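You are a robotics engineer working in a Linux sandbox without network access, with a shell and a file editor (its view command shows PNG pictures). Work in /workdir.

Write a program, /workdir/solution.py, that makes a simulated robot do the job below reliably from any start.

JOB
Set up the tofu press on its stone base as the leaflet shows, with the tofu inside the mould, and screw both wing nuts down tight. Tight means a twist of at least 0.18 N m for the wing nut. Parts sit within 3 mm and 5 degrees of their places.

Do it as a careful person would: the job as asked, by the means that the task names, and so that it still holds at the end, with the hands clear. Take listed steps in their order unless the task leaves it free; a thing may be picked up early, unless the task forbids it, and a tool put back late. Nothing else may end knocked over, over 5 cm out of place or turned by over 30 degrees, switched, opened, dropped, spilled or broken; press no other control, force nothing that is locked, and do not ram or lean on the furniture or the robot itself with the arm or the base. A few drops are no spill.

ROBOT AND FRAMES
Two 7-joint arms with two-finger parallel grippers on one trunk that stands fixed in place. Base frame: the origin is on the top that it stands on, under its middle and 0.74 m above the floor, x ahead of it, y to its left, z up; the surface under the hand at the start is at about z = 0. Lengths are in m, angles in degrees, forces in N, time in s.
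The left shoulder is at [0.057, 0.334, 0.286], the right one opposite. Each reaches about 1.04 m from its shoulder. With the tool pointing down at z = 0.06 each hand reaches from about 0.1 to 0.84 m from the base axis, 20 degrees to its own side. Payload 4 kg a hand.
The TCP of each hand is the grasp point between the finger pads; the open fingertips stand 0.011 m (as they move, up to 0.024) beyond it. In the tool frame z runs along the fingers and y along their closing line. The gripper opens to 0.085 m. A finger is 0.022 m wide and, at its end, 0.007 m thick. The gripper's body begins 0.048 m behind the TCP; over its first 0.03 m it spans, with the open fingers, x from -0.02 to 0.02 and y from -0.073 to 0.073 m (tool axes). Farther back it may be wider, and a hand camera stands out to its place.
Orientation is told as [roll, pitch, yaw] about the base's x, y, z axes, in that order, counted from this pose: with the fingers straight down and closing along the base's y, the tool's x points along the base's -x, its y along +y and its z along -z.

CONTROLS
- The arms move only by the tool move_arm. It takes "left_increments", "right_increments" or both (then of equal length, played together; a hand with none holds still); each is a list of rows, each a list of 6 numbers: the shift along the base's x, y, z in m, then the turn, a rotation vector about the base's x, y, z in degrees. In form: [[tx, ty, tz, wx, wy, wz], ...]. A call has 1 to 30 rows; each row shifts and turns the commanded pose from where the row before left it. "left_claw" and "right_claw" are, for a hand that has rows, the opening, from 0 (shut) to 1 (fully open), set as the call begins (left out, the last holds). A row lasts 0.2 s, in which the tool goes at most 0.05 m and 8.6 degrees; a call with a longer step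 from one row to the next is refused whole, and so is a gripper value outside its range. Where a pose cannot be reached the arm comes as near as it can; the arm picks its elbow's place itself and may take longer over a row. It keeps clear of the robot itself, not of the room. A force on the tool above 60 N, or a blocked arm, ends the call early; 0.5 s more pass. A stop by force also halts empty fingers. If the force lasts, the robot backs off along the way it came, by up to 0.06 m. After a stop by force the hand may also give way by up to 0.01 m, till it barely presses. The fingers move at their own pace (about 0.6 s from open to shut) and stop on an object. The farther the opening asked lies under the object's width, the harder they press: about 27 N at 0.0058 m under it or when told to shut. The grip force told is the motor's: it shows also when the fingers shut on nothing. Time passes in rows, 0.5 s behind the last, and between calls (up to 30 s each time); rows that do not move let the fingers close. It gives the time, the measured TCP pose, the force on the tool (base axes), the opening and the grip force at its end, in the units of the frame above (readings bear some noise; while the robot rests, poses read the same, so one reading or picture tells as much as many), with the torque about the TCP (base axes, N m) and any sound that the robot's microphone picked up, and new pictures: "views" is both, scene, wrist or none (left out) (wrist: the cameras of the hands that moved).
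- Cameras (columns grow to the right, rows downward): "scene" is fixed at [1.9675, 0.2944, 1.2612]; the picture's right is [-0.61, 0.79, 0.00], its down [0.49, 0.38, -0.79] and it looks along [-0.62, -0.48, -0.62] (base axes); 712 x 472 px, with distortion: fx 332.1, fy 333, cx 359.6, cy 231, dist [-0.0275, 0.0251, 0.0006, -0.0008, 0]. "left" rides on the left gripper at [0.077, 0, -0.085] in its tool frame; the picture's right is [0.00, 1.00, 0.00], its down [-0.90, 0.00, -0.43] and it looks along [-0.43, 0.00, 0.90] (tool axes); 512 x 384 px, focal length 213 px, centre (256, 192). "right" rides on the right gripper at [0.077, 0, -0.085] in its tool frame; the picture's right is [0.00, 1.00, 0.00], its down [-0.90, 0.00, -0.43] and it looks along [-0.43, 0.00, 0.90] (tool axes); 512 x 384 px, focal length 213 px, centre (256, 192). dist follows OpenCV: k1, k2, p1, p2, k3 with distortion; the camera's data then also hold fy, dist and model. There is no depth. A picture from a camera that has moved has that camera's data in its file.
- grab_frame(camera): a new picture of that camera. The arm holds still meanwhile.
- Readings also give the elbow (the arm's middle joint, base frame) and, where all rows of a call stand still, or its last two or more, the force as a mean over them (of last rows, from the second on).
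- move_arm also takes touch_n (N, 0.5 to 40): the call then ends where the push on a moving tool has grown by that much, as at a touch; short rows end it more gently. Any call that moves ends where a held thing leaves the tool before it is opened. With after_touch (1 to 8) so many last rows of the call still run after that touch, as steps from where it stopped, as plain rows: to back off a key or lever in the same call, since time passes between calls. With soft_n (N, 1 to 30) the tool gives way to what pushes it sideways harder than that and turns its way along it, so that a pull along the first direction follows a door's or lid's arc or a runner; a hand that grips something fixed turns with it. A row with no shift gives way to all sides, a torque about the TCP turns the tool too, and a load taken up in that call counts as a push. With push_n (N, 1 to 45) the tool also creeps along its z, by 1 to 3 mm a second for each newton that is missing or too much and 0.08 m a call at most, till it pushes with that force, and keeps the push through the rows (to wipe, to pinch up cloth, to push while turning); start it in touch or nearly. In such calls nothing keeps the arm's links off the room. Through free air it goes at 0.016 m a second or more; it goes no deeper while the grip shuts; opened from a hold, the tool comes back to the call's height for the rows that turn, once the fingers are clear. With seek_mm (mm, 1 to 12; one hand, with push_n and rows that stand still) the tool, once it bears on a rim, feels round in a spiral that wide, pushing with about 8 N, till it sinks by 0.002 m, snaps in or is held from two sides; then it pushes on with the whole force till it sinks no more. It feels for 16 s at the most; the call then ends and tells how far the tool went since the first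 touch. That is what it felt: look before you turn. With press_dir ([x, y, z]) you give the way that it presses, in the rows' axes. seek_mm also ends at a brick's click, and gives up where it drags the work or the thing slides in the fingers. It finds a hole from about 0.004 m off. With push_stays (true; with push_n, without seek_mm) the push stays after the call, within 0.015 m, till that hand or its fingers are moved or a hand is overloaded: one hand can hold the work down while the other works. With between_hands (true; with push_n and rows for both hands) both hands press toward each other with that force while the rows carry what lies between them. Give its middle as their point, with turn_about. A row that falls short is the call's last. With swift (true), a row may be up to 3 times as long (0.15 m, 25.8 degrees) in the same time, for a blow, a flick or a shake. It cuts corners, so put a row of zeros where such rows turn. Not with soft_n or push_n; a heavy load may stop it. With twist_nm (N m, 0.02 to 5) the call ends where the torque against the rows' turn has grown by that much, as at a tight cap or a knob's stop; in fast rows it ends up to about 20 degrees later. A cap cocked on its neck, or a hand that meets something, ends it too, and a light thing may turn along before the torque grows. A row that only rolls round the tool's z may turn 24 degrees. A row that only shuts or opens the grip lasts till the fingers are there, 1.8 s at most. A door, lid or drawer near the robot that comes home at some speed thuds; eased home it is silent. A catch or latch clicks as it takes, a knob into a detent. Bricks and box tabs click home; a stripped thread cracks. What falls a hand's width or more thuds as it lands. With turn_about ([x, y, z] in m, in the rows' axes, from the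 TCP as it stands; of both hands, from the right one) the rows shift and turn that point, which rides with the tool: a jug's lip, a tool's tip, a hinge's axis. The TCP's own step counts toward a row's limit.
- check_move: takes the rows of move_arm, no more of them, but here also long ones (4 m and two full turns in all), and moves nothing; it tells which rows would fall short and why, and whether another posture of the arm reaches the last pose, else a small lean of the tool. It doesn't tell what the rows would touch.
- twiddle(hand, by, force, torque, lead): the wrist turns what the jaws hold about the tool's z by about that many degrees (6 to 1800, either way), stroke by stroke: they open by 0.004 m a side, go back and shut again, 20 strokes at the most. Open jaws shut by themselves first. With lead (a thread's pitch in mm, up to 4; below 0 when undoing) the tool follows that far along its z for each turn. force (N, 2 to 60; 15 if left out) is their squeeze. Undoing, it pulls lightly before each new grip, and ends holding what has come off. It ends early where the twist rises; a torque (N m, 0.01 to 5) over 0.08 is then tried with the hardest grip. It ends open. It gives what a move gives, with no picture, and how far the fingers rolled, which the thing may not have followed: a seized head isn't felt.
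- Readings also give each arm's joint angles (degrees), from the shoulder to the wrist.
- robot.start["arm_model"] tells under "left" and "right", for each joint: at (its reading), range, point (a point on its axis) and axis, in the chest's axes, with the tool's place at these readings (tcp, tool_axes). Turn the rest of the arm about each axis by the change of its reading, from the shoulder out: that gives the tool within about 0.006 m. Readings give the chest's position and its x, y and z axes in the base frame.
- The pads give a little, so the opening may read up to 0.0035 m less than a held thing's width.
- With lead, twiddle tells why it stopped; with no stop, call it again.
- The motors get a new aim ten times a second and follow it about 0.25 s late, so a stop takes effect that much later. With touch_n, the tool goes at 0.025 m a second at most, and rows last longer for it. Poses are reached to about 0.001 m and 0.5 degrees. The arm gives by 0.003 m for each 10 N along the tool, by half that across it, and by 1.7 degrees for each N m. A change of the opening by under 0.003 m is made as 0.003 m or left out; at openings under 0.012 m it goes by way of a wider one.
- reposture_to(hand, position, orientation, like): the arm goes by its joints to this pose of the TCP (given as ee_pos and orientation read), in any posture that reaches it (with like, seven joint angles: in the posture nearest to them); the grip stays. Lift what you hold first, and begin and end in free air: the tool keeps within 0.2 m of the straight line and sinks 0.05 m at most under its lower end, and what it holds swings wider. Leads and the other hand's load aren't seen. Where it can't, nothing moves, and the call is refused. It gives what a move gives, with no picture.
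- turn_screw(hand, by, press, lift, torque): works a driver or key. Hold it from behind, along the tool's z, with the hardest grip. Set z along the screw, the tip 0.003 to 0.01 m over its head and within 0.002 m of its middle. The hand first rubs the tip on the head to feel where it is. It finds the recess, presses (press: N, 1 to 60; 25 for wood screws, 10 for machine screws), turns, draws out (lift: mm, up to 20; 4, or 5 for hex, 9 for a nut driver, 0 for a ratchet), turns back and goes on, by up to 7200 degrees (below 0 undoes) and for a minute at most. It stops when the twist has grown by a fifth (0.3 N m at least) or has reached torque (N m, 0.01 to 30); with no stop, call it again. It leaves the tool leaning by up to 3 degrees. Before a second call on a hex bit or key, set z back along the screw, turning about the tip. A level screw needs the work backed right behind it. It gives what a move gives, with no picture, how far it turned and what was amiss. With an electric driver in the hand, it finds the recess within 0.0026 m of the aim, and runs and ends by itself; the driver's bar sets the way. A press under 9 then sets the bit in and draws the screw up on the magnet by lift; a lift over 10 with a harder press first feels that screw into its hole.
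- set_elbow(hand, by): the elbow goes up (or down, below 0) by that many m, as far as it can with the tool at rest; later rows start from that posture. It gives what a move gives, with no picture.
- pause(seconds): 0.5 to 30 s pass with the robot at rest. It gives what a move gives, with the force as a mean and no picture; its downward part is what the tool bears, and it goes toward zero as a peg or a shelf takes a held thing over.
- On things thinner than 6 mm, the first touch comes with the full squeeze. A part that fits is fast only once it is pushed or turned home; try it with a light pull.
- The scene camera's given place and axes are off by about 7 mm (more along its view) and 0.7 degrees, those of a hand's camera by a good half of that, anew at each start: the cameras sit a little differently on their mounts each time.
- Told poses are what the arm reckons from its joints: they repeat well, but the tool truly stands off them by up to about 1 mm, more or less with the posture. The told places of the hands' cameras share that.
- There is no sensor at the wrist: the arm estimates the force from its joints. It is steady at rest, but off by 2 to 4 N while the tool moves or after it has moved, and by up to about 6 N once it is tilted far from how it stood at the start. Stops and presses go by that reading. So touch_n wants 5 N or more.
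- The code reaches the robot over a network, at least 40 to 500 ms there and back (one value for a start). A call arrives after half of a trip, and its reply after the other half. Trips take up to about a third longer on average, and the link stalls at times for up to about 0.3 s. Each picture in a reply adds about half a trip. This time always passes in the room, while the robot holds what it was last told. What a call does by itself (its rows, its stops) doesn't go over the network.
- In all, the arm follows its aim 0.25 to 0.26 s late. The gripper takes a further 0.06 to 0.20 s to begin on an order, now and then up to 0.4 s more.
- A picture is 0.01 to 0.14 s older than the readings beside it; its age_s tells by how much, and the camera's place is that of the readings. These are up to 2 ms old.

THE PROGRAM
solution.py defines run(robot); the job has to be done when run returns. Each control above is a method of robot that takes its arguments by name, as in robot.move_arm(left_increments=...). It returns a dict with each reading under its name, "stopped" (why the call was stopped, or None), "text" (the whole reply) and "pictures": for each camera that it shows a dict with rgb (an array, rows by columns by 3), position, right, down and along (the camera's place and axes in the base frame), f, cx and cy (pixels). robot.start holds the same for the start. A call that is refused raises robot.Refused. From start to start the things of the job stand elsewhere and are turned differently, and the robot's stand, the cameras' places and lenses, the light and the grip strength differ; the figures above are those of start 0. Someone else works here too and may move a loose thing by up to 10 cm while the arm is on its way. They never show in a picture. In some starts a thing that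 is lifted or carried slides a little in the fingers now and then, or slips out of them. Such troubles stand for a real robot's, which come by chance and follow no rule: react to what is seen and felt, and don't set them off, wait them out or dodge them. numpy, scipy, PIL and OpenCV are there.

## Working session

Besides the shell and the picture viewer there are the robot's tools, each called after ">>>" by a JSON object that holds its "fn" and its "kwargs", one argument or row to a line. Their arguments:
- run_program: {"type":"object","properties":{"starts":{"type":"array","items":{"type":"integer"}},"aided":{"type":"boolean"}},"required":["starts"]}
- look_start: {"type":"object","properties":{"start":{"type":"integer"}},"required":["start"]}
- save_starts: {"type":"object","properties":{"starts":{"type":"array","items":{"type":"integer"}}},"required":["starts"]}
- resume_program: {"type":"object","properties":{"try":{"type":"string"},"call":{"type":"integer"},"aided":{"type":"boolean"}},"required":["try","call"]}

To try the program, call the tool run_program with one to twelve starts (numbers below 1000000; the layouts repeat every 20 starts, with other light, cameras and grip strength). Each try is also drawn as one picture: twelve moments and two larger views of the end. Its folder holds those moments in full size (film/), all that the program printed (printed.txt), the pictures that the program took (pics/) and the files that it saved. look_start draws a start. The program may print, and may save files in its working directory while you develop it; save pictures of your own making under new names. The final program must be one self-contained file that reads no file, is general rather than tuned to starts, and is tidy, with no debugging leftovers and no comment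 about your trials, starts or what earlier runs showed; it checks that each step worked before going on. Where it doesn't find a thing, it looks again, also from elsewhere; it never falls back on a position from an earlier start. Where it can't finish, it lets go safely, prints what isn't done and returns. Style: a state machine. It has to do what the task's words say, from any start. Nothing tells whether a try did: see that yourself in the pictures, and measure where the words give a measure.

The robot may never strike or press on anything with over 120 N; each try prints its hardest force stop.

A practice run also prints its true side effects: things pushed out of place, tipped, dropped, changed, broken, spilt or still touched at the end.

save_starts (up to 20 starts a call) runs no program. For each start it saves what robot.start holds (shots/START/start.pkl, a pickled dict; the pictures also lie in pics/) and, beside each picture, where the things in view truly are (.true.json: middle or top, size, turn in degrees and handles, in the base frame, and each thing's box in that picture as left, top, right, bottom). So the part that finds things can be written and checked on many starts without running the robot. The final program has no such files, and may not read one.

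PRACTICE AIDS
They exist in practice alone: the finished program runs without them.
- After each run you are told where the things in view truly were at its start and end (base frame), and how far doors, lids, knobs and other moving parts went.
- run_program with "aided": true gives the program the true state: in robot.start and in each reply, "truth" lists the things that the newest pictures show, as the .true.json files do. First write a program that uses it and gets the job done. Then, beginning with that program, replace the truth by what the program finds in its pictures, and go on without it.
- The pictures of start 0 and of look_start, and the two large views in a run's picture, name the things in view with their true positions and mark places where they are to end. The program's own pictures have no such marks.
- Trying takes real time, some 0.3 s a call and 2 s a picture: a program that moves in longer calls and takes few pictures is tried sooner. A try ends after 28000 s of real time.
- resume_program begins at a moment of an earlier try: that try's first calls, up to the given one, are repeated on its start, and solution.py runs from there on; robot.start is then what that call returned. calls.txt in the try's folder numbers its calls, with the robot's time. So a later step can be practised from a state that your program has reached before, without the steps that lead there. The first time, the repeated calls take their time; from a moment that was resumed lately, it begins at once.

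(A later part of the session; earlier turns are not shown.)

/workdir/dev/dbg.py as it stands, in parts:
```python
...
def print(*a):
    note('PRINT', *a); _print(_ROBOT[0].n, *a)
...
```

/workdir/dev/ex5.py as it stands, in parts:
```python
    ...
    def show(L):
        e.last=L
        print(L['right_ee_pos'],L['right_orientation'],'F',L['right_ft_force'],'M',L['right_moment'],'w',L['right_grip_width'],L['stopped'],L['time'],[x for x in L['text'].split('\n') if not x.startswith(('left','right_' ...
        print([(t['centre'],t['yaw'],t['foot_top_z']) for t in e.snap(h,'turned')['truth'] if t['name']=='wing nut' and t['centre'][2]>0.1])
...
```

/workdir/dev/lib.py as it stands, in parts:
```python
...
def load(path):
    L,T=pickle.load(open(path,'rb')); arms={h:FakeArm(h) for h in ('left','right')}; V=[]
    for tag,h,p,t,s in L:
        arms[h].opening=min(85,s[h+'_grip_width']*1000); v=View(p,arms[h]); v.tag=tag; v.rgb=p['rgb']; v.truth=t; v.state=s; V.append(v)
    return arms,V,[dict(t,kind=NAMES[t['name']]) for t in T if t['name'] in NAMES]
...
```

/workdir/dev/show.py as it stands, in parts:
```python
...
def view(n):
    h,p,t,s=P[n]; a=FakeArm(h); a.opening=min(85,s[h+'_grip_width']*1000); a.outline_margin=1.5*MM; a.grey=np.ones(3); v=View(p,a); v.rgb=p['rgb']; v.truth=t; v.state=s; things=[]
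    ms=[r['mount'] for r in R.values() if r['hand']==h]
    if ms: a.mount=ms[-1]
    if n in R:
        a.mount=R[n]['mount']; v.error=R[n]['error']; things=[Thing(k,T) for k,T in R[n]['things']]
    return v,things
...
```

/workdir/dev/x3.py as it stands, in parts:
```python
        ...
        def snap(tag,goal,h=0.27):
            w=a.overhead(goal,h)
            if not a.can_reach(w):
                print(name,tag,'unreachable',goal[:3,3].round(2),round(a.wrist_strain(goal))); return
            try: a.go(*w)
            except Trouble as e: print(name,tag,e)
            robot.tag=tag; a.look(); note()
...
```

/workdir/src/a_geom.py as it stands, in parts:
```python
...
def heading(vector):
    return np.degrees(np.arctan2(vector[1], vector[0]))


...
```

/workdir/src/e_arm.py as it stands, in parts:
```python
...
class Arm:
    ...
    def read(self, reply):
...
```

```bash
cd /workdir && python - <<'E'
import json,glob
for s in range(20):
    T=json.load(open(f'shots/{s}/pics/000_scene.true.json'))['things']
    o=[]
    for t in T:
        if t['name'] in('wing nut','stone press base'): o.append('%s %s y%d t%d z%s'%(t['name'][:4],t['centre'][:2],t['yaw'],t['tilt'],t['foot_top_z'] if t['name'][0]=='w' else ''))
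    print(s,' | '.join(o))
E
./n 018_start1 470 600 | head -40
```

```text
0 ston [0.471, 0.059] y-20 t0 z | wing [0.378, -0.115] y25 t90 z[0.005, 0.023] | wing [0.342, 0.364] y-170 t90 z[-0.002, 0.029]
1 ston [0.501, 0.011] y166 t0 z | wing [0.413, -0.171] y108 t90 z[-0.002, 0.029] | wing [0.442, 0.32] y24 t90 z[0.005, 0.023]
2 ston [0.501, 0.053] y171 t0 z | wing [0.354, -0.16] y177 t90 z[-0.002, 0.029] | wing [0.403, 0.335] y67 t90 z[0.005, 0.023]
3 ston [0.524, 0.03] y96 t0 z | wing [0.427, -0.223] y-101 t90 z[0.005, 0.023] | wing [0.416, 0.238] y10 t90 z[0.005, 0.023]
4 ston [0.513, -0.023] y168 t0 z | wing [0.258, -0.3] y-87 t90 z[0.0, 0.018] | wing [0.34, 0.16] y29 t90 z[-0.002, 0.029]
5 ston [0.512, 0.013] y-166 t0 z | wing [0.407, -0.197] y117 t90 z[-0.002, 0.029] | wing [0.298, 0.286] y40 t90 z[0.0, 0.018]
6 ston [0.468, -0.024] y-92 t0 z | wing [0.346, -0.295] y165 t90 z[-0.002, 0.029] | wing [0.383, 0.167] y-29 t90 z[0.005, 0.023]
7 ston [0.515, 0.017] y-36 t0 z | wing [0.39, -0.189] y100 t90 z[-0.002, 0.029] | wing [0.436, 0.211] y-141 t90 z[0.005, 0.023]
8 ston [0.523, -0.083] y-176 t0 z | wing [0.335, -0.337] y-59 t90 z[0.0, 0.018] | wing [0.396, 0.146] y176 t90 z[0.005, 0.023]
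9 ston [0.522, 0.015] y-62 t0 z | wing [0.272, -0.292] y71 t90 z[0.0, 0.018] | wing [0.34, 0.326] y10 t90 z[-0.002, 0.029]
10 ston [0.536, 0.008] y2 t0 z | wing [0.301, -0.316] y174 t90 z[0.0, 0.018] | wing [0.438, 0.355] y26 t90 z[0.005, 0.023]
11 ston [0.501, 0.067] y-145 t0 z | wing [0.361, -0.146] y-175 t90 z[-0.002, 0.029] | wing [0.342, 0.308] y-135 t90 z[-0.002, 0.029]
12 ston [0.58, -0.03] y38 t0 z | wing [0.325, -0.33] y67 t90 z[0.0, 0.018] | wing [0.32, 0.262] y139 t90 z[0.0, 0.018]
13 ston [0.532, 0.034] y-12 t0 z | wing [0.307, -0.191] y-88 t90 z[0.0, 0.018] | wing [0.427, 0.306] y-169 t90 z[0.005, 0.023]
14 ston [0.56, -0.064] y-25 t0 z | wing [0.451, -0.328] y103 t90 z[0.005, 0.023] | wing [0.441, 0.238] y6 t90 z[0.005, 0.023]
15 ston [0.496, -0.025] y-150 t0 z | wing [0.269, -0.324] y148 t90 z[0.0, 0.018] | wing [0.346, 0.17] y37 t90 z[0.005, 0.023]
16 ston [0.467, 0.01] y-156 t0 z | wing [0.343, -0.218] y-180 t90 z[-0.002, 0.029] | wing [0.358, 0.304] y-104 t90 z[0.005, 0.023]
17 ston [0.566, 0.017] y56 t0 z | wing [0.417, -0.217] y91 t0 z[0.005, 0.028] | wing [0.398, 0.206] y132 t90 z[-0.002, 0.029]
18 ston [0.527, 0.053] y-8 t0 z | wing [0.449, -0.194] y-87 t90 z[0.005, 0.023] | wing [0.391, 0.25] y-123 t90 z[0.005, 0.023]
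19 ston [0.512, 0.018] y-61 t0 z | wing [0.463, -0.211] y70 t90 z[0.005, 0.023] | wing [0.414, 0.34] y90 t90 z[0.005, 0.023]
 471 inspect crossbar
 477 INSPECT crossbar 0.77 [-0.64 -0.21 -0.54] [0.71 0.03 -0.01] T[-2 0 1]/0
 477 next_part wing nut
 477 examine wing nut
 483 examine 0.55 [441.44 331.89 14.11] [-0.2 0.98 0.02] T[-1 0 0]/90
 483 plan wing nut
 483 PRINT wing nut: no grip is free
 483 recover wing nut
 483 next_part wing nut
 483 examine wing nut
 489 examine 0.59 [441.35 331.85 13.69] [-0.25 0.97 0.01] T[-1 0 0]/90
 489 plan wing nut
 489 PRINT wing nut: no grip is free
 489 recover wing nut
 489 next_part wing nut
 489 examine wing nut
 495 examine 0.61 [441.47 331.78 13.43] [-0.3 0.95 0.02] T[-1 0 0]/90
 495 plan wing nut
 495 PRINT wing nut: no grip is free
 495 recover wing nut
 495 next_part wing nut
 495 examine wing nut
 501 examine 0.61 [441.57 332.13 13.39] [-0.32 0.95 0.03] T[-1 -1 0]/90
 501 plan wing nut
 501 PRINT wing nut: no grip is free
 501 recover wing nut
 501 next_part wing nut
 501 examine wing nut
 507 examine 0.63 [441.32 332.07 13.33] [-0.34 0.94 0.02] T[-1 0 0]/90
 507 plan wing nut
 507 PRINT wing nut: no grip is free
 507 recover wing nut
 507 next_part wing nut
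 507 examine wing nut
 513 examine 0.57 [441.54 331.98 13.36] [-0.35 0.94 0.02] T[-1 0 0]/90
 513 plan wing nut
 513 PRINT wing nut: no grip is free
 513 recover wing nut
 513 next_part wing nut
 513 examine wing nut
```

```bash
cd /workdir && S=2 python dev/show.py 018_start1 480 483p && python - <<'E'
import pickle
P,R=pickle.load(open('/workdir/runs/018_start1/log.pkl','rb'))
last=None
for n in sorted(P):
    for t in P[n][2] or []:
        if t['name']=='wing nut' and t['centre'][1]>0:
            k=(tuple(t['centre']),t['yaw'])
            if k!=last: print(n,P[n][0],k,t['foot_top_z'])
            last=k
E
cat runs/018_start1/printed.txt | tail -5
```

```text
5 right ((0.442, 0.32, 0.014), 24.0) [0.005, 0.023]
148 left ((0.445, 0.321, 0.014), 24.0) [-0.002, 0.029]
543 wing nut: no grip is free
549 wing nut: no grip is free
555 wing nut: no grip is free
561 wing nut: no grip is free
567 wing nut: no grip is free
```

View /workdir/v/s.png

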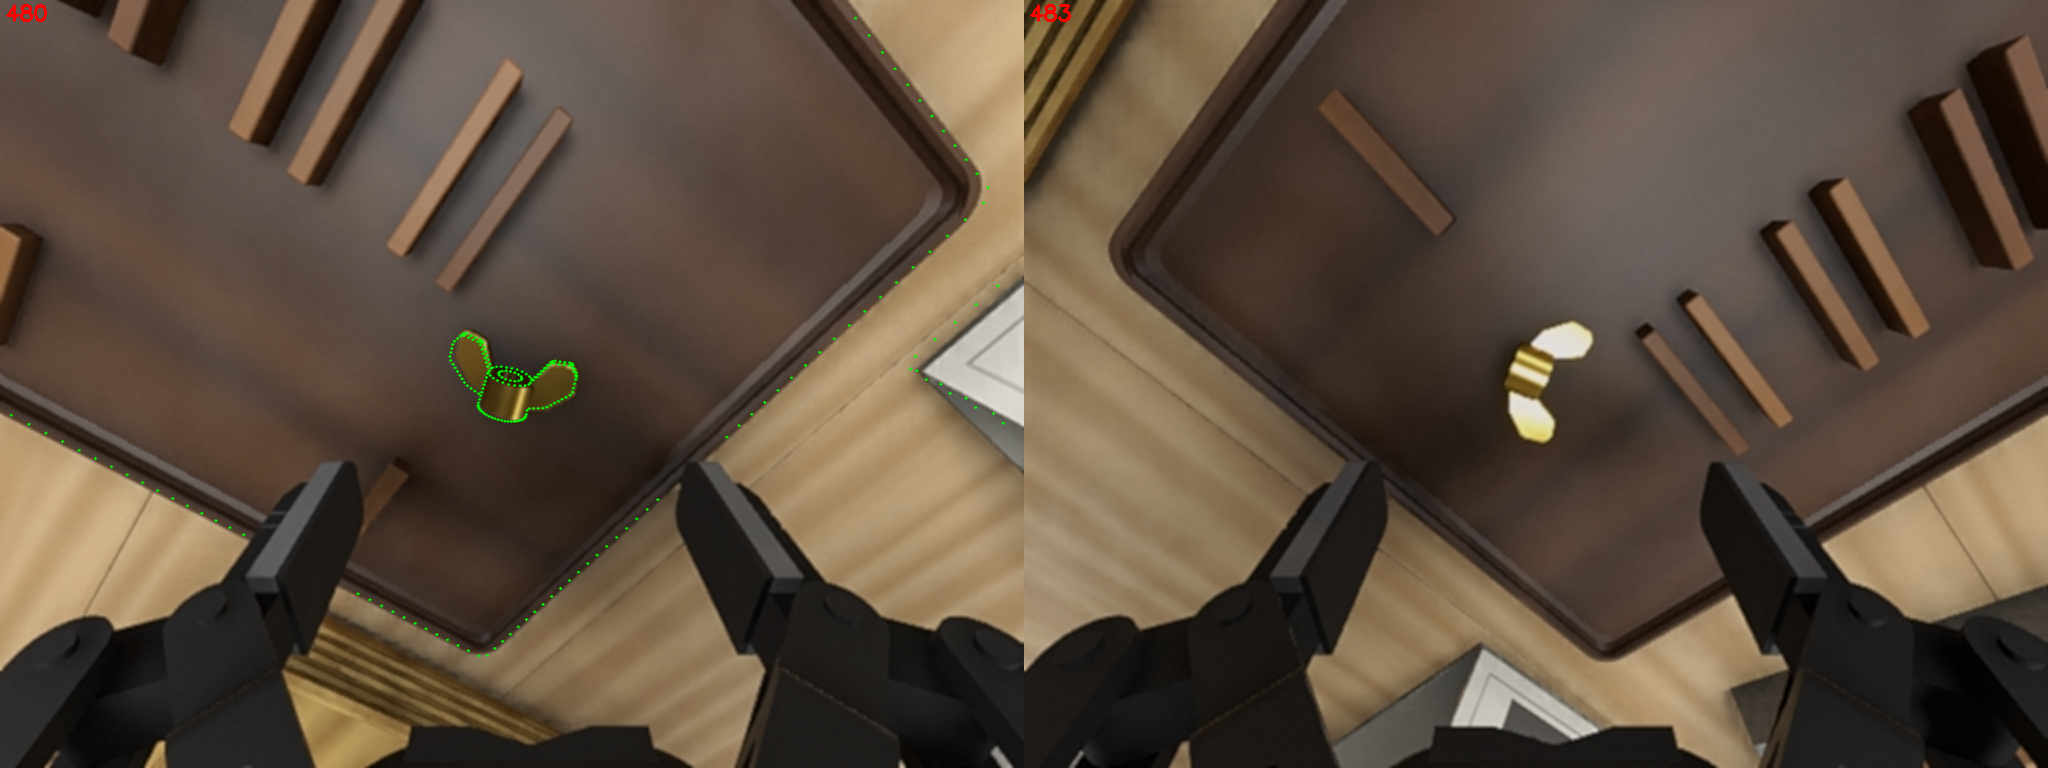

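```bash
cd /workdir && cat > dev/m6.py <<'E'
import sys; sys.argv=['x','018_start1']
exec(open('/workdir/dev/show.py').read())
S=pickle.load(open(run+'/snap.pkl','rb')); k=sorted(S)[2]
for kind,T in S[k]['bench']['loose']+S[k]['bench']['furnishings']: print(kind,T[:3,3]*1000,heading(T[:3,0]))
def back(v,px,z):
    c=v.camera; d=c[:3,:3]@np.r_[(np.array(px)/2-.25-v.middle)/v.focal,1]; return (c[:3,3]+d*(z*MM-c[2,3])/d[2])*1000
v,_=view(480)
for nm,pts in (('a',[(440,285),(452,292),(558,108),(572,116)]),('b',[(388,246),(403,254),(505,60),(521,68)]),('c',[(290,175),(315,183)]),('d',[(231,130),(255,141)]),('bar',[(397,460),(408,468)])):
    for z in (11,13,17): print(nm,z,[back(v,p,z)[:2] for p in pts])
v,_=view(483)
for nm,pts in (('a',[(614,338),(626,333),(713,453),(723,447)]),('b',[(657,303),(669,297),(754,428),(767,419)]),('c',[(739,228),(758,221)]),('bar',[(296,104),(313,90),(413,234),(428,218)])):
    for z in (11,13,17): print(nm,z,[back(v,p,z)[:2] for p in pts])
E
python dev/m6.py
```

```text
drain board [ 623.43 -269.44    5.64] 92.39247145566364
tofu [ 513.85 -324.12    5.19] 92.31306077148068
pressing board [ 432.58 -327.11    5.46] 92.22778356761148
block [ 316.57 -355.33   -0.14] 1.70484658246772
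wing nut [ 404.77 -176.42   14.39] 110.60708807785441
crossbar [526.79 400.58  11.84] -0.1765902330874667
long board [541.52 279.92   5.12] 89.90883034033918
long board [491.53 279.83   5.71] 89.9491796627768
short board [641.26 279.71   5.12] 89.97326370282421
short board [591.11 279.72   5.43] 89.81688862921128
wing nut [439.88 331.12  13.76] 22.00887358738205
leaflet [235.84  18.41   2.74] 90.94735870721671
tray [ 543.44 -272.3    -0.95] 92.30496643779432
tray [526.41 314.96  -2.72] 89.92470893071922
a 11 [array([483.24, 310.09]), array([478.88, 309.56]), array([484.65, 249.11]), array([480.27, 248.15])]
a 13 [array([483.19, 309.64]), array([478.89, 309.12]), array([484.58, 249.53]), array([480.26, 248.59])]
a 17 [array([483.09, 308.74]), array([478.91, 308.24]), array([484.43, 250.37]), array([480.24, 249.46])]
b 11 [array([502.89, 310.04]), array([497.89, 309.21]), array([503.17, 249.42]), array([498.64, 248.17])]
b 13 [array([502.56, 309.59]), array([497.63, 308.78]), array([502.84, 249.83]), array([498.36, 248.6 ])]
b 17 [array([501.89, 308.69]), array([497.11, 307.9 ]), array([502.16, 250.66]), array([497.82, 249.47])]
c 11 [array([536.23, 310.56]), array([529.4 , 307.98])]
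c 13 [array([535.42, 310.11]), array([528.69, 307.56])]
c 17 [array([533.8 , 309.19]), array([527.26, 306.72])]
d 11 [array([554.73, 310.32]), array([548.17, 308.7 ])]
d 13 [array([553.66, 309.87]), array([547.19, 308.27])]
d 17 [array([551.51, 308.96]), array([545.23, 307.41])]
bar 11 [array([459.1 , 374.88]), array([453.83, 375.36])]
bar 13 [array([459.39, 373.5 ]), array([454.2 , 373.98])]
bar 17 [array([459.98, 370.75]), array([454.93, 371.22])]
a 11 [array([479.99, 308.72]), array([484.11, 307.4 ]), array([480.88, 246.43]), array([485.14, 246.17])]
a 13 [array([480.01, 309.49]), array([484.06, 308.19]), array([480.88, 248.08]), array([485.09, 247.82])]
a 17 [array([480.04, 311.03]), array([483.98, 309.77]), array([480.89, 251.38]), array([484.97, 251.13])]
b 11 [array([497.87, 308.87]), array([501.97, 307.87]), array([498.12, 245.52]), array([503.63, 245.65])]
b 13 [array([497.63, 309.64]), array([501.67, 308.65]), array([497.87, 247.19]), array([503.3 , 247.31])]
b 17 [array([497.15, 311.17]), array([501.08, 310.21]), array([497.39, 250.51]), array([502.66, 250.63])]
c 11 [array([530.32, 311.28]), array([535.77, 309.14])]
c 13 [array([529.63, 312.01]), array([534.99, 309.9 ])]
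c 17 [array([528.23, 313.48]), array([533.44, 311.42])]
bar 11 [array([454.2 , 423.67]), array([460.43, 422.57]), array([453.37, 377.91]), array([460.24, 378.02])]
bar 13 [array([454.58, 422.82]), array([460.72, 421.72]), array([453.76, 377.69]), array([460.53, 377.81])]
bar 17 [array([455.34, 421.1 ]), array([461.3 , 420.04]), array([454.54, 377.27]), array([461.12, 377.38])]
```

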